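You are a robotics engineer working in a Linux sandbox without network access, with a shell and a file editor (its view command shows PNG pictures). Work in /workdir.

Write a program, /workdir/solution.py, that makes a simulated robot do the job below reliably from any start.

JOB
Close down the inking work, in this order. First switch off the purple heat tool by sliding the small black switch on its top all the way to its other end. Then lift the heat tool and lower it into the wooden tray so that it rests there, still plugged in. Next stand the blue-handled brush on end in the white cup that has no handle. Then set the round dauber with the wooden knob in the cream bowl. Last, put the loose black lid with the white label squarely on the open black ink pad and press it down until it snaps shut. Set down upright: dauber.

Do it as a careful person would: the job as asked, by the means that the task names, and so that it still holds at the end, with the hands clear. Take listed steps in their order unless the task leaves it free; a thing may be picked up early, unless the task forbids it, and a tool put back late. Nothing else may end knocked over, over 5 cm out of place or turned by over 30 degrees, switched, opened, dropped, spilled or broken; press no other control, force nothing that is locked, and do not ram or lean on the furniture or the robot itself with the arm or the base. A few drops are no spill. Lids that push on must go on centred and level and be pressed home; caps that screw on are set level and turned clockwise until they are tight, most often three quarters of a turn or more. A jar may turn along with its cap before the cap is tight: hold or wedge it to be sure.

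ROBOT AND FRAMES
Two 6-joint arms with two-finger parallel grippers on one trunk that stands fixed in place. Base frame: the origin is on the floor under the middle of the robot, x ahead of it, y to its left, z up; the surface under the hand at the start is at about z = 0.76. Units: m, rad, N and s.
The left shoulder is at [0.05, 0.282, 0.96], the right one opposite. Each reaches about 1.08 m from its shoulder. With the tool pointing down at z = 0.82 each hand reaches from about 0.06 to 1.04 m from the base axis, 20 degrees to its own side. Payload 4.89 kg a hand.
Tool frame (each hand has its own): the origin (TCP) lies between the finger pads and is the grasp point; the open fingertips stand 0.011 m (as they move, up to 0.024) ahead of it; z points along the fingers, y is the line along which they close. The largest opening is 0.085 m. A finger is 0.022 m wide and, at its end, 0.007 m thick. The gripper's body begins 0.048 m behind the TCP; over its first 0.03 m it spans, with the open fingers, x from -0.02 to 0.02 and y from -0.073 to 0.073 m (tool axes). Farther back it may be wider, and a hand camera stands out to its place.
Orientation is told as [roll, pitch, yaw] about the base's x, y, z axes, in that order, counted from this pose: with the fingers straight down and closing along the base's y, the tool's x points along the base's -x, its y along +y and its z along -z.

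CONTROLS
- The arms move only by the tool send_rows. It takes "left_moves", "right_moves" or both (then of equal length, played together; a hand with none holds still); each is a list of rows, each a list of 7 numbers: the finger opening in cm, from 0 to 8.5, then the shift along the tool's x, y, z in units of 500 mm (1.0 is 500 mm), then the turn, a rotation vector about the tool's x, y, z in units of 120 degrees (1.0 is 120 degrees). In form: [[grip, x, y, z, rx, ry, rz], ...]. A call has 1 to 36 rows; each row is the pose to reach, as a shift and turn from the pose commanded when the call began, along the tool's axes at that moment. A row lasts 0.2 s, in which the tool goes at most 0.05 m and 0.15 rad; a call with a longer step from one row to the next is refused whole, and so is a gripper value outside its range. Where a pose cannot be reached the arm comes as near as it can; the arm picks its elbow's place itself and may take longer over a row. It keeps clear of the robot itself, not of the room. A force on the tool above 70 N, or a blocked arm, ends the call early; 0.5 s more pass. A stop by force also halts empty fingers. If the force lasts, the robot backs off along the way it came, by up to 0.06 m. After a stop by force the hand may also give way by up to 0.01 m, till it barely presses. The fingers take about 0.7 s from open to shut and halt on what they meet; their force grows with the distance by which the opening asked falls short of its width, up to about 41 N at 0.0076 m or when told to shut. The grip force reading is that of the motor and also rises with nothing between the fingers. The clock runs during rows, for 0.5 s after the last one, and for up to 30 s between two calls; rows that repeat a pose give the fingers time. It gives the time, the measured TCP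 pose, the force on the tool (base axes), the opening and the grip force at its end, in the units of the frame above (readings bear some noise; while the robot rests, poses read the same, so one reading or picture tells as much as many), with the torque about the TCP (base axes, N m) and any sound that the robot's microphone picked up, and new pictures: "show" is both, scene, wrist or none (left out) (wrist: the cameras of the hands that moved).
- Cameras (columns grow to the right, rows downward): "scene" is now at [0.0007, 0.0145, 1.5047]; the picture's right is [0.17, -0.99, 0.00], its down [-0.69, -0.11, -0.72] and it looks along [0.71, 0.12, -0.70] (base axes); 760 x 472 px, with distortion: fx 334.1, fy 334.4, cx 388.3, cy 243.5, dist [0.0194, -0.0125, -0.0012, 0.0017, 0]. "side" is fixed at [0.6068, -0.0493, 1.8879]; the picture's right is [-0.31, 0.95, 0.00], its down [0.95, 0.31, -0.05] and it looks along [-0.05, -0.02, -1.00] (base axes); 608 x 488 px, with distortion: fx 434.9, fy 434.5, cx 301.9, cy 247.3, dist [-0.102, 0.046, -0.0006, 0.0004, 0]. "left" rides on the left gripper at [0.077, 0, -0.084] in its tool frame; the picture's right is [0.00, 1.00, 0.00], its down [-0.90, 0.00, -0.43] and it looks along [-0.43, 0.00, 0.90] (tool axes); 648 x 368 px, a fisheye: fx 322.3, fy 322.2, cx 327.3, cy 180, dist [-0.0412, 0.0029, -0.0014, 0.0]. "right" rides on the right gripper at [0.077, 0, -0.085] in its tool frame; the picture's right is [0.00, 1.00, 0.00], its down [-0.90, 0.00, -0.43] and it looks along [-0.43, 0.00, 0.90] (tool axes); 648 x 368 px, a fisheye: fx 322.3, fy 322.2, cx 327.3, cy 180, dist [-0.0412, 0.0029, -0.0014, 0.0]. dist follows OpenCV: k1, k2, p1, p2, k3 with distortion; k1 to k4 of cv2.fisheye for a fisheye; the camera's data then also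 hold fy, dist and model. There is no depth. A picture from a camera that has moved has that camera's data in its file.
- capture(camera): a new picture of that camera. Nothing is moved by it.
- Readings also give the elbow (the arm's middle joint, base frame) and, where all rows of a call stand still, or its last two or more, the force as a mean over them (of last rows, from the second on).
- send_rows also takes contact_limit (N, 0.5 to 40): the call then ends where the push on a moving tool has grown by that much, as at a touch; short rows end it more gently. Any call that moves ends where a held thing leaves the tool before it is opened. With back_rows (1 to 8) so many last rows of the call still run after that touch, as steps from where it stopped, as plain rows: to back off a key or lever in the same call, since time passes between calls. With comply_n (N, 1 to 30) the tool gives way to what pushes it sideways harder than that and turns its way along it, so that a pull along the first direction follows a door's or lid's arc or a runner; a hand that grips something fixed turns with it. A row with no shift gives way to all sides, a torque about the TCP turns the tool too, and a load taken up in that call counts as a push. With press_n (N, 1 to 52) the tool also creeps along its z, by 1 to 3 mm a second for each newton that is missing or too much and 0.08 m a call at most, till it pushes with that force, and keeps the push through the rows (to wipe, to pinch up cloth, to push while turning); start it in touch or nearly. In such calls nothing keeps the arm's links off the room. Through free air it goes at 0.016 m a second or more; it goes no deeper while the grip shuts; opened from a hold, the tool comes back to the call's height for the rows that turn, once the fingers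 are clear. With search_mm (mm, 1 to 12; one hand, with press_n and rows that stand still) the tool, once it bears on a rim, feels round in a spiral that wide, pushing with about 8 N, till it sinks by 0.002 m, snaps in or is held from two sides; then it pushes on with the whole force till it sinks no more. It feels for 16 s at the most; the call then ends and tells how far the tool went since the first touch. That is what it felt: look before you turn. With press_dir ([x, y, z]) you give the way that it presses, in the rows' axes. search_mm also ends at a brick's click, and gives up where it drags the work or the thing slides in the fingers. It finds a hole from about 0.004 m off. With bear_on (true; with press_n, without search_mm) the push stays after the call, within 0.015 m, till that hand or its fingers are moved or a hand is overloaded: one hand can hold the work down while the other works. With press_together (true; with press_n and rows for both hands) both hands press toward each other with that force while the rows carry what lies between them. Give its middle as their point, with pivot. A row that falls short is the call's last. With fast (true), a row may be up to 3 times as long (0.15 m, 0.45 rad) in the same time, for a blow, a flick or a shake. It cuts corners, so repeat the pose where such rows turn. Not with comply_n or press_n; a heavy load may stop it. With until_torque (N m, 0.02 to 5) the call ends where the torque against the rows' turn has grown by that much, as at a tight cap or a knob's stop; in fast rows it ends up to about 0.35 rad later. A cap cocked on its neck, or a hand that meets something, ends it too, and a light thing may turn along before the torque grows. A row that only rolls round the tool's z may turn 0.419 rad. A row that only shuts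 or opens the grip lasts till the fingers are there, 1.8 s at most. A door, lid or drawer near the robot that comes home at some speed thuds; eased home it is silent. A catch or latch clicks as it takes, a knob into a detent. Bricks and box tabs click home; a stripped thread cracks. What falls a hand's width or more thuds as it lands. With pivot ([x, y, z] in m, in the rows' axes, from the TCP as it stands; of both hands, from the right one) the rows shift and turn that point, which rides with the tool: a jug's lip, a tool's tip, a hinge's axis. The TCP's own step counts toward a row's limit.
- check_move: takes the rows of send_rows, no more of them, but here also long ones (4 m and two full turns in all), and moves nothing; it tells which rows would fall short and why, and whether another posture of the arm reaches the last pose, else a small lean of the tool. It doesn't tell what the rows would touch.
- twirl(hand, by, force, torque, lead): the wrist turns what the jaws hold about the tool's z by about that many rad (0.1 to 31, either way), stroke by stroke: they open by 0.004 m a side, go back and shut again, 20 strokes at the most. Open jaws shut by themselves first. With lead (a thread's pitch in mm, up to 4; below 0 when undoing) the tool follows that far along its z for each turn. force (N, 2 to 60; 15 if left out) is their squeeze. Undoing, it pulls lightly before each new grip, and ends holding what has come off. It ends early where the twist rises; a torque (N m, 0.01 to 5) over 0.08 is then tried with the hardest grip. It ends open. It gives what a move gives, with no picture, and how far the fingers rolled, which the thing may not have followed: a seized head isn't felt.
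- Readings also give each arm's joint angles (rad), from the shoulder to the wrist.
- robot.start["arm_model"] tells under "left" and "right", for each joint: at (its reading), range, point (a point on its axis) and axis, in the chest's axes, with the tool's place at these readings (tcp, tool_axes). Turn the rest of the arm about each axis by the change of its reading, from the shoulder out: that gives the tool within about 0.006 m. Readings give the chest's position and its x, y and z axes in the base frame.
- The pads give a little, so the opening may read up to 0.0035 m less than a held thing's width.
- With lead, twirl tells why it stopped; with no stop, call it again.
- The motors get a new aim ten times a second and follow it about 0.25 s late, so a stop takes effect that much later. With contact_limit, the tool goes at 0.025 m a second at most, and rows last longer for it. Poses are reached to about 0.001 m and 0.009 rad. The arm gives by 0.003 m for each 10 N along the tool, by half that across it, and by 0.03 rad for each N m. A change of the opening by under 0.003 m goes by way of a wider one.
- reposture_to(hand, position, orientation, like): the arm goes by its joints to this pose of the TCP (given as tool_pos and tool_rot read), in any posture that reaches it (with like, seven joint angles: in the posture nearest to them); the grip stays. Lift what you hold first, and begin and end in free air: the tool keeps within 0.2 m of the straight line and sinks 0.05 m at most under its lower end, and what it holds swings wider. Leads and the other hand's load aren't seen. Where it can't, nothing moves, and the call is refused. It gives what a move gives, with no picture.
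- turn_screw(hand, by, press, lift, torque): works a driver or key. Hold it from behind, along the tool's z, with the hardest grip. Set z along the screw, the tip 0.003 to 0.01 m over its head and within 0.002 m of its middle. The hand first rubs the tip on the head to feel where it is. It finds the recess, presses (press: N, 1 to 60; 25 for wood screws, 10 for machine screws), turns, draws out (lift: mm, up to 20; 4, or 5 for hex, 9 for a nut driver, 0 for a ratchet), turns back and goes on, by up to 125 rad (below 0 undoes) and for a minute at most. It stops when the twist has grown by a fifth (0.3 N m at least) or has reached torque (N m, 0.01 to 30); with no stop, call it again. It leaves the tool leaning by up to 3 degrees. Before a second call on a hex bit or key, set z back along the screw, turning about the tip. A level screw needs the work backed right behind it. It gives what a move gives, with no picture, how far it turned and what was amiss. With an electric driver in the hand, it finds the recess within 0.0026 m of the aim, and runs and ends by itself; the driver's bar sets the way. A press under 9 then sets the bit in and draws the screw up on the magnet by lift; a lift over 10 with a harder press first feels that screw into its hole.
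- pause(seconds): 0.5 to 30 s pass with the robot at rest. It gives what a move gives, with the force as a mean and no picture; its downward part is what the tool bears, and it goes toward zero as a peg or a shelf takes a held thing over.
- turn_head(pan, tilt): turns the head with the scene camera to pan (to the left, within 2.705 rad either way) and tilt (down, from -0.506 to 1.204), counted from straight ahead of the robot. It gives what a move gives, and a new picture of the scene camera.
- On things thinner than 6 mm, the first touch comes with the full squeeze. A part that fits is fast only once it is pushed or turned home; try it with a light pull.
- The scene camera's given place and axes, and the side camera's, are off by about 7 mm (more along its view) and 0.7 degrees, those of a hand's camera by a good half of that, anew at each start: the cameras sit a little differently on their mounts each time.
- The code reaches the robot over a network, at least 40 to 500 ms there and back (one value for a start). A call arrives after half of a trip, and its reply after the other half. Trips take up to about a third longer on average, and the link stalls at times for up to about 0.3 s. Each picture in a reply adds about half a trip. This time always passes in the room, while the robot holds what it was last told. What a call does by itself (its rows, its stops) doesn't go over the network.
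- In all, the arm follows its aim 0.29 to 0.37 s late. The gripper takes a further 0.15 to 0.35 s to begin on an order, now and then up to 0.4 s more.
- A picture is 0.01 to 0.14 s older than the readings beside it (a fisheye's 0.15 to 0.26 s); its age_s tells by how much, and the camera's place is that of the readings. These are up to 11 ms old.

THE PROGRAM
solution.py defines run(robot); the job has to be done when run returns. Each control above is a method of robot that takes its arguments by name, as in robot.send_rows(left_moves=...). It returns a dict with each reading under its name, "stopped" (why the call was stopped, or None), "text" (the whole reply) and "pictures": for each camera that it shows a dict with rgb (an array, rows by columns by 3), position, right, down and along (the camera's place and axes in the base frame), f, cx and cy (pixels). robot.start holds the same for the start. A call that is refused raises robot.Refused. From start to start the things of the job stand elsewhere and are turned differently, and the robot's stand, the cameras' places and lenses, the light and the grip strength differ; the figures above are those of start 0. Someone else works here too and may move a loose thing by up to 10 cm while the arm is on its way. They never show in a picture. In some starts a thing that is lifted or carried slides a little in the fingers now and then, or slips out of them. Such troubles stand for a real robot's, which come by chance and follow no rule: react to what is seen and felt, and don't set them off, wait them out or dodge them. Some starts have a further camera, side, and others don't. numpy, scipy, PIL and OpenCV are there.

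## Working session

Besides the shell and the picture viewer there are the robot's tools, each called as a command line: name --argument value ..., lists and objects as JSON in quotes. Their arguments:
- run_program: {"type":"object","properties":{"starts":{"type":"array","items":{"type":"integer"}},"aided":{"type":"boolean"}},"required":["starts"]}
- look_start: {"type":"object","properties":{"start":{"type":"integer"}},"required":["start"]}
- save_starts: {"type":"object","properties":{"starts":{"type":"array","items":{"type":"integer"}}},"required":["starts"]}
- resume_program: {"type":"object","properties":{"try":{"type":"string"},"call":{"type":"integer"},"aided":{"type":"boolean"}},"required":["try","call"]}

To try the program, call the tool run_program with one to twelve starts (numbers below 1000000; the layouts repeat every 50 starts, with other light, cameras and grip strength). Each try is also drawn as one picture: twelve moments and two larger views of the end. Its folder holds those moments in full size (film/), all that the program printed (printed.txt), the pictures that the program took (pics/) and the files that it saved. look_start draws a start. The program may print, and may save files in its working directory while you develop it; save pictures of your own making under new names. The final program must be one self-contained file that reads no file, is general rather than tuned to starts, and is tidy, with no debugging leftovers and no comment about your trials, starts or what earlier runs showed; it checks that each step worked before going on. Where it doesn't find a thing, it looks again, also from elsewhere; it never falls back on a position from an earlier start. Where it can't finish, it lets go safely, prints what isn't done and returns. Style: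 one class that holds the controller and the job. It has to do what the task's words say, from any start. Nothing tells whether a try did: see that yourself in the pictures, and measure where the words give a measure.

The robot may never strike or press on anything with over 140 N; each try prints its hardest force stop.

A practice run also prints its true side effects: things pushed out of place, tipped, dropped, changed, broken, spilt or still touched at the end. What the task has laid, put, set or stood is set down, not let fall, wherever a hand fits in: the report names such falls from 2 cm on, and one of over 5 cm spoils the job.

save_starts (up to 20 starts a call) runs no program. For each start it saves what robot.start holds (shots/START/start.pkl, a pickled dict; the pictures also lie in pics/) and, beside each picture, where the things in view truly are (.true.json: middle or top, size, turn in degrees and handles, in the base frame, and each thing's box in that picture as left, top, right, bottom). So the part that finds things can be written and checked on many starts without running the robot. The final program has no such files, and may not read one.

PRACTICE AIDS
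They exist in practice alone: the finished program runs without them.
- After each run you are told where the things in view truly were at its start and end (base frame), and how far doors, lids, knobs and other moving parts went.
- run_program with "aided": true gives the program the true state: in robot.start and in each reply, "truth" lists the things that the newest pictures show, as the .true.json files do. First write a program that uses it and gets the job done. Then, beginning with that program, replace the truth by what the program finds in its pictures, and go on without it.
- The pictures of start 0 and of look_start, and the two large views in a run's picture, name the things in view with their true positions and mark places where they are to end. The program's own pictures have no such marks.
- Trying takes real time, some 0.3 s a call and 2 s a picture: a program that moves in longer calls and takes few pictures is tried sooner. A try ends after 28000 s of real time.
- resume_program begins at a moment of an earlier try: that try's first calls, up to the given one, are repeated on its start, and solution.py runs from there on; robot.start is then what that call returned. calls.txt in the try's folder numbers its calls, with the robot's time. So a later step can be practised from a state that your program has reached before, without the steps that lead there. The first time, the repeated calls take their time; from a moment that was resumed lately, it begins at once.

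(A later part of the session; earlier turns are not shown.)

```bash
cd /workdir && ls && wc -l main.py && cmp main.py solution.py && sed -n 1,420p main.py
```

```text
a1.py
base.py
cal.py
cal2.py
cordv.py
dev.py
dims.py
e1.py
e2.py
e3.py
e4.py
e5.py
ed.py
exp1.py
geo.py
lab.py
lg.sh
main.py
main_v1.py
main_v2.py
main_v3.py
main_v4.py
mk.sh
mont.py
mounts.pkl
off.py
orth.py
pics
pk.py
runs
shots
solution.py
src
start0
summ.py
t1.py
tdet.py
tly.py
tnear.py
tpad.py
tpap.py
treg.py
truemount.py
v
1146 main.py
"""Close down the inking work: heat tool, brush, dauber and ink pad lid.

Poses are 4 x 4 matrices in the base frame. Each thing is modelled as a few convex
parts and is found by laying their outlines on the colour edges in the pictures of
the hand cameras. A step that goes wrong raises RuntimeError and is begun again from
what the cameras then show.
"""
from itertools import combinations, product
from types import SimpleNamespace

import cv2
import numpy as np
from numpy.linalg import inv, norm
from scipy.ndimage import map_coordinates
from scipy.optimize import least_squares
from scipy.spatial.distance import cdist
from scipy.spatial.transform import Rotation


def shifted(x=0.0, y=0.0, z=0.0):
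    pose = np.eye(4)
    pose[:3, 3] = x, y, z
    return pose


def turned(axes, angles):
    pose = np.eye(4)
    pose[:3, :3] = Rotation.from_euler(axes, angles).as_matrix()
    return pose


def nudged(step):
    """The pose made of a shift and a rotation vector."""
    pose = shifted(*step[:3])
    pose[:3, :3] = Rotation.from_rotvec(step[3:]).as_matrix()
    return pose


def raised(pose, height):
    return shifted(z=height) @ pose


def placed(pose, points):
    return np.asarray(points) @ pose[:3, :3].T + pose[:3, 3]


def apart(one, other):
    """The level distance between two poses."""
    return norm((one - other)[:2, 3])


def stands(pose):
    return pose[2, 2] > 0.8


def yaw_of(pose):
    return np.arctan2(pose[1, 0], pose[0, 0])


def wrap(angle):
    return (angle + np.pi) % (2 * np.pi) - np.pi


def turn_between(one, other, period):
    """The least turn from one pose to another, for a thing that looks the same after a period."""
    return (yaw_of(other) - yaw_of(one) + period / 2) % period - period / 2 if period else 0.0


def unit(vectors):
    return vectors / (norm(vectors, axis=-1, keepdims=True) + 1e-12)


def lathe(axis, *profile):
    """Points on a round body, from pairs of place along the axis and radius."""
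    angles = np.linspace(0, 2 * np.pi, 32, endpoint=False)
    points = [(at, r * np.cos(a), r * np.sin(a)) for at, r in profile for a in angles]
    return np.roll(points, "xyz".index(axis), axis=1)


def block(length, width, levels, corner=0.001, middle=0.0):
    """Points on a box with rounded upright corners."""
    angles = np.linspace(0, np.pi / 2, 5)
    return np.array([(middle + sx * (length / 2 - corner * (1 - np.cos(a))),
                      sy * (width / 2 - corner * (1 - np.sin(a))), z)
                     for sx, sy, a, z in product((1, -1), (1, -1), angles, levels)])


def cloud(bodies, spacing=0.008):
    """Points spread evenly over convex bodies."""
    points = np.vstack([np.linspace(body, np.roll(body, len(body) // part, axis=0), 16).reshape(-1, 3)
                        for body in bodies for part in (2, 4, 8)])
    return points[np.unique(np.round(points / spacing), axis=0, return_index=True)[1]]


def thing(parts, period, stances, level=0.0, sign=None, least=0.55):
    """The model of a thing.

    parts: points and tone of each convex part. period: the turn after which it looks
    the same, 0 if it is round. stances: the poses over the table in which it can rest.
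    sign, level: the part to search for (the first, if left out) and the height of its
    outline seen from above. least: the quality at which a sighting is believed.
    """
    return SimpleNamespace(parts=parts, period=period, stances=stances, level=level, least=least,
                           sign=sign or parts[0], cloud=cloud([points for points, _ in parts]))


TABLE = 0.76
CLUTTER = TABLE + 0.045
DOWN = np.diag([-1.0, 1.0, -1.0, 1.0])
SIDE = {"left": 1, "right": -1}
WIDE = 0.085
LENS = np.array([0.077, 0.0, -0.084])
WRIST = cloud([block(0.04, 0.11, (-0.08, -0.05)), lathe("z", (-0.2, 0.045), (-0.08, 0.04)),
               block(0.06, 0.045, (-0.11, -0.07), middle=0.07)])

# How far a fit may shift a thing along x, y, z and turn it about them.
FLAT = (0.02, 0.02, 0, 0, 0, 0.2)
FREE = (0.008, 0.008, 0.008, 0.1, 0.1, 0.1)
GRIPPED = (0.005, 0.001, 0.008, 0.03, 0.1, 0.03)

# A tone weighs log red, green and blue so that a part exceeds what is around it.
PALE = (0.5, 0.5, 0.5)
WHITE = (-0.5, 0.5, 1.0)
DARK = (-1.0, -1.0, -1.0)
PURPLE = (3.0, -6.0, 3.0)
NOT_PURPLE = (-2.0, 2.0, -2.0)
BLUE = (-2.5, 0.0, 2.5)
BROWN = (2.0, 0.0, -2.0)
BEECH = (2.5, 0.0, -2.0)
LABEL = (2.5, 0.0, -1.7)
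BLACK = (-3.0, 0.0, 1.0)
PLAIN = (1.0, 1.0, 1.0)  # An even patch that ends at the first edge, light or dark.

TRAY_FLOOR, CUP_FLOOR, BOWL_FLOOR = 0.007, 0.005, 0.007
PAD_TOP, LID_SHUT = 0.017, 0.0085
SWITCH_ON, SWITCH_OFF, SWITCH_TOP = 0.001, 0.013, 0.0355
BRUSH_END = 0.0875
CARRY_HEIGHT = 0.14  # Clears the socket block beside the heat tool.
CORD_WAY = -1.9  # The heading that leads the cord out of the tray away from the other things.
CORD_ZONE = (0.64, -0.34), (0.2, 0.18)  # Its middle and half its size.
PAPERS = ("card", "tag")

THINGS = {
    "heat tool": thing(
        [(lathe("x", (-0.056, 0.017), (-0.037, 0.0254), (0.073, 0.0263), (0.101, 0.0197)), PURPLE),
         (lathe("x", (-0.102, 0.0125), (-0.06, 0.0125)), PALE)],
        2 * np.pi, [shifted(z=0.03)], least=0.4),
    "switch": thing([(block(0.0133, 0.0133, (0.024, 0.0335), 0.002), NOT_PURPLE)], np.pi, []),
    "tray": thing([(block(0.2005, 0.141, (0.004, 0.0225), 0.003), BROWN)], np.pi, [shifted()], 0.0225),
    "brush": thing(
        [(lathe("x", (-0.041, 0.005), (0.0, 0.0053), (0.05, 0.0043), (0.086, 0.0026)), BLUE),
         (block(0.021, 0.019, (-0.001, 0.003), 0.003, -0.0775), BEECH)],
        2 * np.pi, [shifted(z=0.005)]),
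    "cup": thing([(lathe("z", (0.002, 0.0335), (0.08, 0.0362)), PALE)], 0, [shifted()], 0.08),
    "bowl": thing(
        [(lathe("z", (0.0, 0.028), (0.007, 0.036), (0.02, 0.0465), (0.042, 0.0523)), PALE)],
        0, [shifted()], 0.042),
    "dauber": thing(
        [(lathe("z", (0.04, 0.0075), (0.057, 0.0136), (0.066, 0.0095)), BEECH),
         (lathe("z", (0.009, 0.0177), (0.013, 0.0177), (0.022, 0.007)), BEECH),
         (lathe("z", (0.02, 0.007), (0.042, 0.0075)), BEECH)],
        0, [shifted(z=PAD_TOP + 0.002), shifted(z=0.001), shifted(z=0.019) @ turned("y", 1.65)], 0.057),
    "lid": thing(
        [(block(0.0768, 0.0509, (0.012,), 0.0095), LABEL),
         (block(0.0915, 0.0685, (0.0, 0.0115), 0.007), BLACK)],
        np.pi, [shifted(), shifted(z=PAD_TOP)], 0.012),
    "pad": thing([(block(0.0765, 0.0537, (0.0165,), 0.004), PLAIN)], np.pi, [shifted(z=0.002)], 0.012,
                 sign=(block(0.092, 0.069, (0.0, 0.012), 0.007), DARK)),
    "card": thing([(block(0.1, 0.07, (0.0005,), 0.002), BEECH)], np.pi, [shifted()], least=0.72),
    "tag": thing([(block(0.1, 0.055, (0.0005,), 0.006), WHITE)], np.pi, [shifted()], least=0.72),
}


class InkingJob:
    """The controller of the robot and the five steps of the job."""

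    def __init__(self, robot):
        self.robot = robot
        self.now = robot.start
        self.opening = {hand: WIDE for hand in SIDE}
        self.mount = {hand: np.eye(4) for hand in SIDE}
        self.heard = ""
        self.at = {}
        self.homes = {}
        self.load = None
        self.blocked = []
        self.strictness = dict.fromkeys(THINGS, 1.0)

    # -------------------------------------------------------------- motion

    def tool(self, hand):
        return shifted(*self.now[f"{hand}_tool_pos"]) @ turned("xyz", self.now[f"{hand}_tool_rot"]) @ DOWN

    def width(self, hand):
        return self.now[f"{hand}_gripper_width"]

    @staticmethod
    def posture(hand, pose):
        """Angles of the shoulder and the three wrist joints, and the stretch of the arm."""
        wrist = placed(pose, (0, 0, -0.242)) - (0.06, 0.42 * SIDE[hand], 0.96)
        radius = max(norm(wrist[:2]), 0.14)
        swing = np.arctan2(wrist[1], wrist[0]) + SIDE[hand] * np.arcsin(0.134 / radius)
        angles = Rotation.from_matrix((turned("z", -swing) @ pose @ DOWN)[:3, :3]).as_euler("YXZ")
        stretch = np.hypot(np.sqrt(radius ** 2 - 0.134 ** 2) - 0.1 * np.cos(angles[0]),
                           wrist[2] + 0.1 * np.sin(angles[0]))
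        return np.array([swing, *angles]), stretch

    def reaches(self, hand, pose):
        (_, pitch, roll, spin), stretch = self.posture(hand, pose)
        return 0.22 < stretch < 0.8 and -1.3 < pitch < 0.7 and abs(roll) < 1.1 and abs(spin) < 2.85

    def path(self, hand, start, goal, pace=0.04):
        """Poses on the straight line to a goal, turning the way that the wrist can."""
        first, last = (self.posture(hand, pose)[0] for pose in (start, goal))
        swing, pitch, roll, spin = last - first
        turn = norm([pitch, roll, abs(swing + spin) + abs(swing) / 2])
        count = int(max(norm((goal - start)[:3, 3]) / pace, turn / 0.11)) + 1
        places = np.linspace(start[:3, 3], goal[:3, 3], count + 1)[1:]
        angles = np.linspace(first, last, count + 1)[1:]
        return [shifted(*place) @ turned("z", angle[0]) @ turned("YXZ", angle[1:]) @ DOWN
                for place, angle in zip(places, angles)]

    def follow(self, hand, poses, **options):
        """Send a hand through poses; tell whether a touch stopped it."""
        for first in range(0, len(poses), 36):
            chunk, here = poses[first:first + 36], inv(self.tool(hand))
            rows = [[self.opening[hand] * 100, *(step[:3, 3] / 0.5).tolist(),
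                     *(Rotation.from_matrix(step[:3, :3]).as_rotvec(degrees=True) / 120).tolist()]
                    for step in here @ chunk]
            self.now = self.robot.send_rows(**{f"{hand}_moves": rows}, **options)
            self.heard += "".join(line for line in self.now["text"].splitlines() if "heard" in line)
            lost = "left the tool" in (self.now["stopped"] or "")
            if self.load and self.load.hand == hand and (lost or self.width(hand) < self.load.width / 2):
                name = self.load.name
                self.at[name] = shifted(*self.tool(hand)[:2, 3], TABLE) @ THINGS[name].stances[0]
                self.load = None
                raise RuntimeError(f"the {name} slipped out of the fingers")
            if self.now["stopped"]:
                if not options:
                    raise RuntimeError(self.now["stopped"])
                return True
            if not options and norm((self.tool(hand) - chunk[-1])[:3, 3]) > 0.02:
                raise RuntimeError(f"the {hand} arm fell short")
        return False

    def move(self, hand, goal, pace=0.04, **options):
        return self.follow(hand, self.path(hand, self.tool(hand), goal, pace), **options)

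    def rise(self, hand, height, pace=0.04):
        self.move(hand, raised(self.tool(hand), height), pace)

    def settle(self, hand, goal):
        """Work off what is left of the arm's error."""
        for _ in range(3):
            if norm((self.tool(hand) - goal)[:3, 3]) > 0.0005:
                self.move(hand, goal)

    def lower(self, hand, goal):
        """Go to a goal through what should be free air."""
        if self.move(hand, goal, 0.01, contact_limit=5) and self.tool(hand)[2, 3] > goal[2, 3] + 0.003:
            self.blocked.append(self.tool(hand))
            raise RuntimeError("something is in the way")

    def touch_down(self, hand, goal, force, depth=0.006, pace=0.0015):
        """Feel down past a goal; give the height over it of the touch."""
        self.move(hand, raised(goal, -depth), pace, contact_limit=force)
        return self.tool(hand)[2, 3] - goal[2, 3]

    def jaws(self, hand, opening):
        self.opening[hand] = opening
        self.follow(hand, [self.tool(hand)])

    def park(self, hand):
        holding = self.load and self.load.hand == hand
        self.travel(hand, shifted(0.36, 0.48 * SIDE[hand], 1.08) @ DOWN, None if holding else WIDE)

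    # ----------------------------------------------------------- clearance

    @staticmethod
    def fingertip(opening):
        """How far the fingertips stand ahead of the TCP."""
        return np.sqrt(0.057 ** 2 - (opening / 2 - 0.005) ** 2) - 0.0325

    def fingers(self, opening):
        """Corners of the two pads and of the links behind them, in the tool frame."""
        half, tip = opening / 2, self.fingertip(opening)
        pad = list(product((-0.011, 0.011), (half, half + 0.008), (tip - 0.04, tip)))
        link = [*product((-0.016, 0.016), (half + 0.002, half + 0.028), (tip - 0.035,)),
                *product((-0.02, 0.02), (0.003, 0.04 + half * 0.8), (-0.055,))]
        return [np.multiply(part, (1, side, 1)) for part in (pad, link) for side in (1, -1)]

    def bulk(self, opening):
        """Points on the fingers, the gripper's body and the camera, in the tool frame."""
        return np.vstack([cloud(self.fingers(opening)), WRIST])

    def room(self, points, without=None, most=0.06):
        """The gap between points and the known things, taken as solid down to the table."""
        clouds = [placed(pose, THINGS[name].cloud) for name, pose in self.at.items()
                  if name not in (without, self.load and self.load.name, *PAPERS)]
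        gap = most
        for others in clouds:
            near = points[((points > others.min(axis=0) - (most, most, 1)) & (points < others.max(axis=0) + most)).all(axis=1)]
            if len(near):
                gap = min(gap, np.maximum(cdist(near[:, :2], others[:, :2]), near[:, 2:] - others[:, 2]).min())
        return gap

    def travel(self, hand, goal, opening=None):
        """Go up, across and down to a goal, no higher than the things on the way call for."""
        body = self.bulk(max(self.width(hand), opening or 0))
        if self.load and self.load.hand == hand:
            body = np.vstack([body, placed(self.load.pose, THINGS[self.load.name].cloud)])
        here = self.tool(hand)
        for level in np.arange(min(here[2, 3], goal[2, 3]), 1.2, 0.015):
            start, end = (raised(pose, max(level - pose[2, 3], 0)) for pose in (here, goal))
            across = self.path(hand, start, end, 0.025)
            if all(points[:, 2].min() > CLUTTER and self.room(points) > 0.018
                   for points in (placed(pose, body) for pose in (start, *across))):
                break
        if start[2, 3] > here[2, 3] + 0.002:
            self.move(hand, start, 0.025)
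        if opening is not None:
            self.opening[hand] = opening
        self.follow(hand, self.path(hand, self.tool(hand), end, 0.025 if self.load else 0.04) + self.path(hand, end, goal, 0.025))

    def allows(self, hand, pose):
        """Whether the arm can come down to a pose, with its wrist and camera off the table."""
        lowest = placed(pose, WRIST)[:, 2].min()
        return lowest > TABLE + 0.02 and self.reaches(hand, pose) and self.reaches(hand, raised(pose, 0.1))

    def choose(self, hand, options, opening, without=None, enough=0.02):
        """Of pairs of a tool pose and a cost, the index of the best with room round it."""
        body, merits = self.bulk(opening), []
        for pose, cost in options:
            room = self.room(placed(pose, body), without, enough) if self.allows(hand, pose) else -np.inf
            cost += 0.02 * sum(np.exp(-apart(pose, other) / 0.01 - norm((pose - other)[:3, :3])) for other in self.blocked)
            merits.append(room - cost - 0.001 * abs(self.posture(hand, pose)[0][3]))
        if max(merits, default=-np.inf) == -np.inf:
            raise RuntimeError(f"it is out of the {hand} hand's reach")
        return int(np.argmax(merits))

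    # ------------------------------------------------------------- cameras

    def view_of(self, hand, picture, tool, opening):
        """A picture of a hand camera, with what is needed to measure in it."""
        given = np.eye(4)
        given[:3] = np.transpose([picture[key] for key in ("right", "down", "along", "position")])
        view = SimpleNamespace(
            given=given, camera=given @ self.mount[hand], dist=picture["dist"],
            colour=np.log(picture["rgb"].astype(np.float32) + 12),
            focus=np.array([picture["f"], picture["fy"]]), middle=np.array([picture["cx"], picture["cy"]]))
        rows, columns = np.indices(view.colour.shape[:2])
        view.clear = np.uint8(np.hypot(columns - view.middle[0], rows - view.middle[1]) < 325)
        view.clear[[0, -1]] = view.clear[:, [0, -1]] = 0
        return self.hiding(view, [placed(tool, part) for part in self.fingers(opening)])

    def look(self, hand):
        """Take a picture at rest. What the hand holds is masked, as it is and as if it had sunk."""
        self.follow(hand, [self.tool(hand)] * 2)
        picture = self.robot.capture(camera=hand)["pictures"][hand]
        view = self.view_of(hand, picture, self.tool(hand), self.width(hand))
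        if self.load and self.load.hand == hand:
            if self.load.name == "lid":
                self.measure_load(view)
            for sunk in (0, 0.008):
                view = self.without(view, self.load.name, raised(self.tool(hand) @ self.load.pose, -sunk))
        return view

    def viewpoint(self, spot, yaw, distance, pitch=0.0):
        """The tool pose that has a spot in the clear upper part of the picture."""
        ahead = LENS + distance * unit(np.array([-0.16 if self.load else -0.27, 0, 1]))
        return shifted(*spot) @ turned("ZY", (yaw, pitch)) @ DOWN @ shifted(*-ahead)

    def look_at(self, hand, spot, yaw, distance):
        """Look at a spot from the direction nearest to yaw that the arm can manage."""
        options = [(self.viewpoint(spot, yaw + turn, distance, pitch), abs(turn) / 50 + abs(pitch) / 20)
                   for turn, pitch in product(np.radians(range(-180, 180, 30)), (0, -0.25, -0.5))]
        self.travel(hand, options[self.choose(hand, options, self.width(hand))][0])
        return self.look(hand)

    @staticmethod
    def project(view, points):
        local = (points - view.camera[:3, 3]) @ view.camera[:3, :3]
        radius = np.hypot(local[..., 0], local[..., 1]) + 1e-9
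        angle = np.arctan2(radius, local[..., 2])
        bent = angle * np.polyval([*view.dist[::-1], 1], np.minimum(angle, 1.5) ** 2)
        return local[..., :2] * (bent / radius)[..., None] * view.focus + view.middle

    @staticmethod
    def sample(image, pixels):
        return cv2.remap(image, np.float32(pixels), None, cv2.INTER_LINEAR)

    @staticmethod
    def plane(middle, span, height, cell):
        """A level grid of points, with x along its columns and y along its rows."""
        xs, ys = (np.arange(-reach, reach, cell) + at for at, reach in zip(middle, span))
        return np.stack(np.broadcast_arrays(xs, ys[:, None], height), axis=-1)

    def outline(self, view, points, count=60):
        """Points round a convex body as the camera sees it, their pixels and outward normals."""
        rays = points - view.camera[:3, 3]
        ahead = unit(unit(rays).mean(axis=0))
        right = unit(np.cross(view.camera[:3, 1], ahead))
        flat = rays @ np.transpose([right, np.cross(ahead, right)]) / (rays @ ahead)[:, None]
        ring = cv2.convexHull(np.float32(flat), returnPoints=False)[:, 0]
        ring = np.append(ring, ring[0])
        way = np.append(0, np.cumsum(norm(np.diff(flat[ring], axis=0), axis=1)))
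        stops = (np.arange(count) + np.array([[0.5], [0.4], [0.6]])) * way[-1] / count
        places = np.stack([np.interp(stops, way, column) for column in points[ring].T], axis=-1)
        pixels, before, after = self.project(view, places)
        return places[0], pixels, unit((after - before)[:, ::-1] * (1, -1))

    def hiding(self, view, bodies, margin=4):
        """A copy of a view in which the pixels that convex bodies cover tell nothing."""
        clear = view.clear.copy()
        for points in bodies:
            _, pixels, normals = self.outline(view, points)
            cv2.fillPoly(clear, [np.int32(pixels + margin * normals)], 0)
        return SimpleNamespace(**{**vars(view), "clear": clear})

    def without(self, view, name, pose):
```

```bash
cd /workdir && sed -n 420,800p main.py
```

```text
    def without(self, view, name, pose):
        return self.hiding(view, [placed(pose, points) for points, _ in THINGS[name].parts], 3)

    def matches(self, views, middle, cell=0.001, half=12, reach=16):
        """Corners seen in two views: the two views' numbers and where each puts it on the table."""
        grid, maps, found = self.plane(middle, (0.35, 0.35), TABLE, cell), [], []
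        for view in views:
            pixels = self.project(view, grid)
            grey = self.sample(np.exp(view.colour).mean(axis=-1), pixels)
            clear = cv2.erode(self.sample(view.clear, pixels), np.ones((15, 15)), borderValue=0)
            clear[:half + reach] = clear[-half - reach:] = clear[:, :half + reach] = clear[:, -half - reach:] = 0
            corners = cv2.goodFeaturesToTrack(grey, 400, 0.004, 8, mask=clear, blockSize=7)
            maps.append((grey, clear, [] if corners is None else corners[:, 0].astype(int)))
        for pair in combinations(range(len(views)), 2):
            (one, _, corners), (other, clear, _) = (maps[number] for number in pair)
            for u, v in corners:
                if not clear[v, u]:
                    continue
                window, patch = (image[v - size:v + size + 1, u - size:u + size + 1]
                                 for image, size in ((other, half + reach), (one, half)))
                score = cv2.matchTemplate(window, patch, cv2.TM_CCOEFF_NORMED)
                _, top, _, (x, y) = cv2.minMaxLoc(score)
                if top < 0.8 or min(x, y) < 1 or max(x, y) >= 2 * reach:
                    continue
                low, high = score[[y, y - 1], [x - 1, x]], score[[y, y + 1], [x + 1, x]]
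                shift = np.array([x, y]) - reach + (high - low) / (4 * top - 2 * low - 2 * high + 1e-6)
                score[max(y - 4, 0):y + 5, max(x - 4, 0):x + 5] = 0
                if score.max() < top - 0.04:
                    found.append((pair, (grid[v, u], grid[v, u] + np.append(shift * cell, 0))))
        if len(found) < 20:
            raise RuntimeError("the camera shows too little of the table")
        return (np.array(column) for column in zip(*found))

    def calibrate(self, hand, views, middle):
        """Correct the camera's mount so that rays to the same corner meet, near the table top.

        Returns the middle of those corners.
        """
        pairs, places = self.matches(views, middle)
        given, cameras = (np.array([getattr(view, key) for view in views])[pairs] for key in ("given", "camera"))
        rays = unit(np.einsum("nkij,nki->nkj", cameras[..., :3, :3], places - cameras[..., :3, 3]))

        def misfit(step):
            poses = given @ nudged(step)
            first, second = np.einsum("nkij,nkj->kni", poses[..., :3, :3], rays)
            base, normal = poses[:, 1, :3, 3] - poses[:, 0, :3, 3], np.cross(first, second)
            depth = (np.cross(base, second) * normal).sum(axis=1) / (normal ** 2).sum(axis=1)
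            height = poses[:, 0, 2, 3] + depth * first[:, 2] - TABLE - 0.001
            gap = (base * unit(normal)).sum(axis=1) / depth * views[0].focus[0]
            return np.concatenate([gap, 150 * height, 100 * step[:3], 60 * step[3:]])

        step = np.zeros(6)
        for scale in (2, 0.8, 0.35):
            step = least_squares(misfit, step, loss="cauchy", f_scale=scale, x_scale=0.001).x
        self.mount[hand] = nudged(step)
        for view in views:
            view.camera = view.given @ self.mount[hand]
        return np.median(places[:, 0], axis=0)

    def survey(self, hand):
        """Four views from high up that cover a hand's half of the table."""
        side, views = SIDE[hand], []
        for x, y, yaw, pitch in ((0.5, 0.22, 0, 0.15), (0.68, 0.38, 1.6, -0.1), (0.82, 0.22, 0, -0.2), (0.68, 0.08, -1.6, 0.1)):
            self.travel(hand, self.viewpoint((x, y * side, TABLE), yaw * side, 0.42, pitch))
            views.append(self.look(hand))
        return views

    def prepare(self):
        """Look the table over with each hand in turn, calibrate its camera and find the things."""
        overview = []
        for hand in SIDE:
            self.park(hand)
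        for hand in SIDE:
            views, middle = self.survey(hand), (0.68, 0.15 * SIDE[hand])
            spot = self.calibrate(hand, views, middle)
            views += [self.look_at(hand, spot, yaw * SIDE[hand], 0.23) for yaw in (-1.3, 0.3)]
            self.calibrate(hand, views, middle)
            overview += views
            self.park(hand)
        for name in ("heat tool", "tray", "brush", "cup", "bowl", "dauber", "lid"):
            self.find(name, overview)
        if "dauber" in self.at and self.at["dauber"][2, 3] > TABLE + PAD_TOP / 2:
            self.find("pad", overview, self.at["dauber"][:2, 3], (0.03, 0.03))

    # ------------------------------------------------------------- finding

    def edges(self, view, parts, pose, reach):
        """A row for each visible outline point: place, normal, its edge's offset and strength, its share."""
        outlines = [self.outline(view, placed(pose, points)) for points, _ in parts]
        offsets, found = np.arange(-reach - 1.5, reach + 1.6, 0.5), []
        for (places, pixels, normals), (_, tone) in zip(outlines, parts):
            bare = np.ones(len(pixels), bool)
            for (_, others, _), (_, other_tone) in zip(outlines, parts):
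                if others is not pixels and other_tone is tone:
                    bare &= [cv2.pointPolygonTest(np.float32(others), tuple(at), True) < -1 for at in pixels]
            track = pixels[:, None] + offsets[:, None] * normals[:, None]
            clear, shade = self.sample(view.clear, track), self.sample(view.colour, track) @ tone
            drop = (shade[:, :-4] - shade[:, 4:]) * clear[:, :-4] * clear[:, 4:]
            merit = drop / (1 + (offsets[2:-2] / reach) ** 2)
            if tone is PLAIN:
                drop = abs(drop)
                merit = np.tanh(2 * drop)
                merit[:, 5:] -= 1.2 * np.maximum.accumulate(merit, axis=1)[:, :-5]
            best = np.argmax(merit[:, 1:-1], axis=1)
            low, top, high = (drop[np.arange(len(best)), best + k] for k in range(3))
            fine = np.clip((high - low) / np.maximum(4 * top - 2 * low - 2 * high, 1e-6), -1, 1)
            rows = np.column_stack([places, normals, offsets[3 + best] + fine / 2, np.clip(top / 0.3, 0, 1),
                                    np.full(len(best), 1 / max(bare.sum(), 20))])
            found.append(rows[bare & (clear[:, len(offsets) // 2] > 0)])
        return np.vstack(found)

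    def fit(self, name, views, pose, slack=FLAT, reach=12.0, axes=None):
        """Refine a pose; give it and the share of the visible outline that lies on edges.

        The slack counts in the given axes, else in the base's axes at the thing's origin.
        """
        parts, slack, total = THINGS[name].parts, np.array(slack, float), np.zeros(6)
        axes = shifted(*pose[:3, 3]) if axes is None else axes
        if not THINGS[name].period and stands(pose):
            slack[5] = 0
        for span in (reach, reach, reach / 2, 3.0, 2.0):
            slopes, seen = [], []
            for view in views:
                rows = self.edges(view, parts, pose, span)
                moved = [placed(axes @ nudged(step) @ inv(axes), rows[:, :3]) for step in np.diag(slack) * 0.01]
                flow = self.project(view, np.array(moved)) - self.project(view, rows[:, :3])
                slopes.append((flow * rows[:, 3:5]).sum(axis=-1).T * 100)
                seen.append(rows[:, 5:])
            slopes, (offset, strength, share) = np.vstack(slopes), np.vstack(seen).T
            step, scale = np.zeros(6), span
            for _ in range(6):
                weight = (strength / (1 + ((offset - slopes @ step) / scale) ** 2)) ** 2 / 4
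                normal = (slopes.T * weight) @ slopes + np.eye(6)
                step = np.linalg.solve(normal, slopes.T @ (weight * offset) - total)
                scale = max(scale * 0.75, span / 3, 1.0)
            total += step
            pose = axes @ nudged(step * slack) @ inv(axes) @ pose
        hits = strength * (abs(offset - slopes @ step) < 1.5)
        return pose, hits @ share / max(share.sum(), 0.3 * len(parts))

    def best_fit(self, name, views, starts, *terms):
        return max((self.fit(name, views, start, *terms) for start in starts), key=lambda fit: fit[1])

    def candidates(self, name, views, middle, span, stance, cell=0.0025):
        """Places at which edges follow the outline seen from above: poses to start a fit from, and a score."""
        model, (points, tone) = THINGS[name], THINGS[name].sign
        ring = cv2.convexHull(np.float32(placed(stance, points)[:, :2]))[:, 0]
        centre = (ring.min(axis=0) + ring.max(axis=0)) / 2
        size = int(norm(ring - centre, axis=1).max() / cell) + 4
        grid = self.plane(middle, np.add(span, size * cell), TABLE + placed(stance, (0, 0, model.level))[2], cell)
        field, cover = np.zeros((3, *grid.shape[:2]), np.float32), 0.3
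        for view in views:
            pixels = self.project(view, grid)
            shade = cv2.GaussianBlur(view.colour @ np.float32(tone), (0, 0), 1.3)
            down, across = np.gradient(cv2.GaussianBlur(self.sample(shade, pixels), (0, 0), 0.7))
            clear, steep = cv2.erode(self.sample(view.clear, pixels), np.ones((5, 5))), np.hypot(across, down)
            field += np.array([across, down, steep]) * clear / (steep + 0.1)
            cover += clear
        field /= cover
        period = model.period if stands(stance) else 2 * np.pi
        flips = np.linspace(0, 2 * np.pi, 12 if period > model.period else 2 if period > np.pi else 1, endpoint=False)
        yaws, scores = np.arange(0, min(period, np.pi) or 1e-9, 2 / size), []
        for yaw in yaws:
            stamp = np.zeros((2 * size + 1, 2 * size + 1), np.uint8)
            corners = (ring - centre) @ turned("z", yaw)[:2, :2].T / cell + size
            cv2.fillConvexPoly(stamp, np.int32(corners * 16), 1, shift=4)
            down, across = np.gradient(cv2.GaussianBlur(np.float32(stamp), (0, 0), 0.7))
            length, inside = np.hypot(across, down).sum(), np.float32(cv2.erode(stamp, np.ones((7, 7))))
            # Edges inside the outline count against a dark, even thing.
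            stamps = across / length, down / length, -inside / (inside.sum() + 1) * (0.5 if tone is DARK else 0)
            scores.append(sum(cv2.matchTemplate(*pair, cv2.TM_CCORR) for pair in zip(field, stamps)))
        best, turn = np.max(scores, axis=0), np.argmax(scores, axis=0)
        for _ in range(3):
            _, score, _, (column, row) = cv2.minMaxLoc(best)
            place = shifted(*grid[row + size, column + size, :2], TABLE) @ turned("z", yaws[turn[row, column]])
            yield [place @ turned("z", flip) @ shifted(*-centre) @ stance for flip in flips], score
            cv2.circle(best, (column, row), 8, -1, -1)

    def sightings(self, name, views, middle=(0.66, 0.08), span=(0.36, 0.56)):
        """Search views for a thing; give pairs of a quality and a pose, the best first."""
        found = []
        for stance in THINGS[name].stances:
            for starts, score in self.candidates(name, views, middle, span, stance):
                pose, support = self.best_fit(name, views, starts, FLAT, 8.0)
                # It may lie on or lean against something else.
                propped, better = self.fit(name, views, pose, FREE)
                if better > max(support + 0.15, 0.5) and propped[2, 3] > TABLE - 0.002:
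                    pose, support = propped, better
                if name == "heat tool":
                    support *= 0.8 + 0.2 * self.switch_on(views, pose)[1]
                found.append((support * min(score / 0.22, 1) * (1 if stands(stance) else 0.9), pose))
        return sorted(found, key=lambda entry: -entry[0])

    def find(self, name, views, *area):
        """Note where views show a thing; tell whether they do."""
        quality, pose = self.sightings(name, views, *area)[0]
        there = quality > THINGS[name].least
        if there:
            self.at[name] = pose
        return there

    def find_near(self, hand, name, pose, reach, distance):
        views = [self.look_at(hand, (*pose[:2, 3], TABLE), yaw, distance) for yaw in (-1.3, 0, 1.3)]
        return self.find(name, views, pose[:2, 3], (reach, reach))

    def seek(self, hand, name):
        """Look for a thing round its last place, then wherever views from high up hint at it."""
        if self.load and self.load.name == "heat tool":
            # Carried about, it would sweep the table with its cord.
            self.put_back()
        last = self.at.get(name)
        if last is not None and self.safely(self.find_near, hand, name, last, 0.16, 0.3):
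            # If it has not moved, the view that missed it was a poor one.
            if apart(last, self.at[name]) < 0.008 and abs(turn_between(last, self.at[name], THINGS[name].period)) < 0.1:
                self.strictness[name] *= 0.6
            return
        views = []
        for surveyor in sorted(SIDE, key=lambda side: side != hand):
            views += self.survey(surveyor)
            self.park(surveyor)
            for quality, pose in self.sightings(name, views)[:3]:
                if quality > 0.35 and self.safely(self.find_near, hand, name, pose, 0.06, 0.22):
                    return
            self.park(hand)
        self.at.pop(name, None)
        raise RuntimeError(f"the {name} is not to be seen")

    def pose_of(self, hand, name):
        if name not in self.at:
            self.seek(hand, name)
        return self.at[name]

    def track(self, name, views, least=0.55, update=True):
        """Tell whether a thing is still at its place, and refine that."""
        pose, support = self.fit(name, views, self.at[name])
        there = support > least * self.strictness[name] and apart(pose, self.at[name]) < 0.012
        if there and update and support > least:
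            self.at[name] = pose
        return there

    def confirm(self, hand, name, views, least=0.55, update=True):
        """Go on only if a thing is still at its place; else find it again and begin the step anew."""
        if not self.track(name, views, least, update):
            self.seek(hand, name)
            raise RuntimeError(f"the {name} was not seen at its place")

    def measure_load(self, view):
        """Measure how the thing in the hand sits between the fingers."""
        tool = self.tool(self.load.hand)
        known = tool @ self.load.pose
        pose, support = self.fit(self.load.name, [view], known, GRIPPED, 12.0, tool)
        slid, better = self.best_fit(self.load.name, [view], [raised(known, -0.005), raised(known, 0.005)], GRIPPED, 12.0, tool)
        if better > support + 0.08:
            pose, support = slid, better
        if support > 0.5:
            self.load.pose = inv(tool) @ pose

    def switch_on(self, views, pose):
        """The switch's place along a heat tool, and how well it is seen."""
        starts = [pose @ shifted(x) for x in (SWITCH_ON, SWITCH_OFF)]
        switch, support = self.best_fit("switch", views, starts, (0.005, 0.005, 0, 0, 0, 0), 6.0)
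        return (inv(pose) @ switch)[0, 3], support

    def dark_lines(self, views, middle, reach, cell=0.002):
        """A function that tells, for places on the table, how much a thin line like the cord darkens them."""
        grid = self.plane(middle, (reach, reach), TABLE + 0.003, cell)
        line, cover = np.zeros((2, *grid.shape[:2]))
        for view in views:
            pixels = self.project(view, grid)
            shade = self.sample(view.colour, pixels).max(axis=-1)
            filled = cv2.morphologyEx(shade, cv2.MORPH_CLOSE, np.ones((7, 7)))
            clear = self.sample(view.clear, pixels)
            line += clear * np.minimum(filled - shade, 0.5)
            cover += clear
        line = cv2.GaussianBlur((line + 0.02) / (cover + 0.2), (0, 0), 0.8)
        return lambda places: map_coordinates(line, ((places[:, :2] - grid[0, 0, :2]) / cell).T[::-1], order=1)

    def trace_cord(self, views, pose, length=0.5, step=0.01):
        """Follow the cord from the heat tool's rear along the darkest thin line.

        Returns a row for each step: x, y and heading.
        """
        rear = placed(pose, (0.1, 0, 0))[:2]
        darkness = self.dark_lines(views, rear, length + 0.02)
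        bends = np.linspace(-0.5, 0.5, 11)
        paths = np.array([[[*rear, yaw_of(pose) + bend]] for bend in bends * 2])
        scores = np.zeros(len(paths))
        for _ in range(round(length / step)):
            paths, scores = np.repeat(paths, len(bends), axis=0), np.repeat(scores, len(bends))
            bend = np.resize(bends, len(paths))
            heading = paths[:, -1, 2] + bend
            place = paths[:, -1, :2] + step * np.column_stack([np.cos(heading), np.sin(heading)])
            fresh = norm(paths[:, :-3, :2] - place[:, None], axis=-1).min(axis=1, initial=1) > 0.015
            scores = scores + fresh * darkness(place) - 0.3 * bend ** 2
            paths = np.append(paths, np.column_stack([place, heading])[:, None], axis=1)
            order = np.argsort(-scores)
            _, first = np.unique(np.round(paths[order, -1] / (0.003, 0.003, 0.25)), axis=0, return_index=True)
            keep = order[np.sort(first)[:600]]
            paths, scores = paths[keep], scores[keep]
        return paths[0]

    # ------------------------------------------------------------ handling

    def approach(self, hand, name, grips, opening, width):
        """Hover over the best of some grips on a thing, once the thing is seen to be there.

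        Grips are pairs of a tool pose in the thing's frame and a cost; the chosen pose is
        returned, drawn back so far that fingers shut to the thing's width clear what it lies on.
        """
        tips, place = np.vstack(self.fingers(width)), self.pose_of(hand, name)
        options, body = [], placed(place, THINGS[name].cloud)
        for grip, cost in grips:
            pose = place @ grip
            floor = body[norm(body[:, :2] - pose[:2, 3], axis=1) < 0.04, 2].min()
            if pose[2, 2] < -0.6:
                short = max(max(floor, TABLE) + 0.0005 - placed(pose, tips)[:, 2].min(), 0)
                options.append((pose @ shifted(z=short / pose[2, 2]), cost))
        pose = options[self.choose(hand, options, opening, name)][0]
        self.travel(hand, raised(pose, 0.1), opening)
        self.confirm(hand, name, [self.look(hand)])
        return inv(place) @ pose

    def descend(self, hand, name, grip):
        """Come down to a pose on a thing, looking on the way whether it stays there."""
        for height in (0.035, 0.0):
            self.lower(hand, raised(self.at[name] @ grip, height))
            self.confirm(hand, name, [self.look(hand)], 0.4 if height else 0.3, update=height > 0)
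        self.settle(hand, self.at[name] @ grip)

    def pick(self, hand, name, grip, widths):
        """Grip a thing from over it; it must be within widths between the fingers."""
        opening = self.opening[hand]
        self.descend(hand, name, grip)
        self.jaws(hand, 0)
        if not widths[0] < self.width(hand) < widths[1]:
            self.jaws(hand, opening)
            raise RuntimeError(f"the fingers missed the {name}")
        pose = inv(grip)
        pose[[0, 2], 3] = (inv(self.tool(hand)) @ self.at[name])[[0, 2], 3]
        self.load = SimpleNamespace(hand=hand, name=name, pose=pose, width=self.width(hand), origin=self.at[name])
        self.strictness[name] = 1.0

    def over(self, site, spot, height=0.0):
        """The tool pose that holds the load over a spot, given in a site's frame."""
        return raised(self.at[site] @ spot @ inv(self.load.pose), height)

    def bring(self, site, spot, height, ahead=0.0):
        """Carry the load over a spot, looking at the site from a little ahead on the camera's side."""
        hand, goal = self.load.hand, self.over(site, spot, height)
        self.travel(hand, shifted(*unit(goal[:2, 0]) * ahead) @ goal)
        self.confirm(hand, site, [self.look(hand)], 0.5)
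        self.move(hand, self.over(site, spot, height), 0.02)

    def set_down(self, site, spot, force, gap, aside=0.0):
        """Lower the load onto a spot until it bears, and let go.

        If it bears too early, as on a rim, it is set down that far aside along its own x.
        """
        hand = self.load.hand
        self.lower(hand, self.over(site, spot, 0.03))
        self.confirm(hand, site, [self.look(hand)], 0.3, update=False)
        if self.touch_down(hand, self.over(site, spot), force, 0.008) > 0.008 and aside:
            spot = spot @ shifted(aside)
            self.rise(hand, 0.01)
            self.move(hand, self.over(site, spot, 0.028))
            self.touch_down(hand, self.over(site, spot), force, 0.008)
        self.release(self.at[site] @ spot, gap)

    def release(self, pose, gap):
        """Open the fingers by a gap and note the pose in which the load stays."""
        hand = self.load.hand
        self.at[self.load.name], self.load = pose, None
        self.jaws(hand, min(self.width(hand) + gap, WIDE))

    def put_back(self):
        """Set the load down where it came from."""
        hand, goal = self.load.hand, self.load.origin @ inv(self.load.pose)
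        self.travel(hand, raised(goal, 0.025))
        self.touch_down(hand, goal, 2, 0.025)
        self.release(self.load.origin, 0.015)
```

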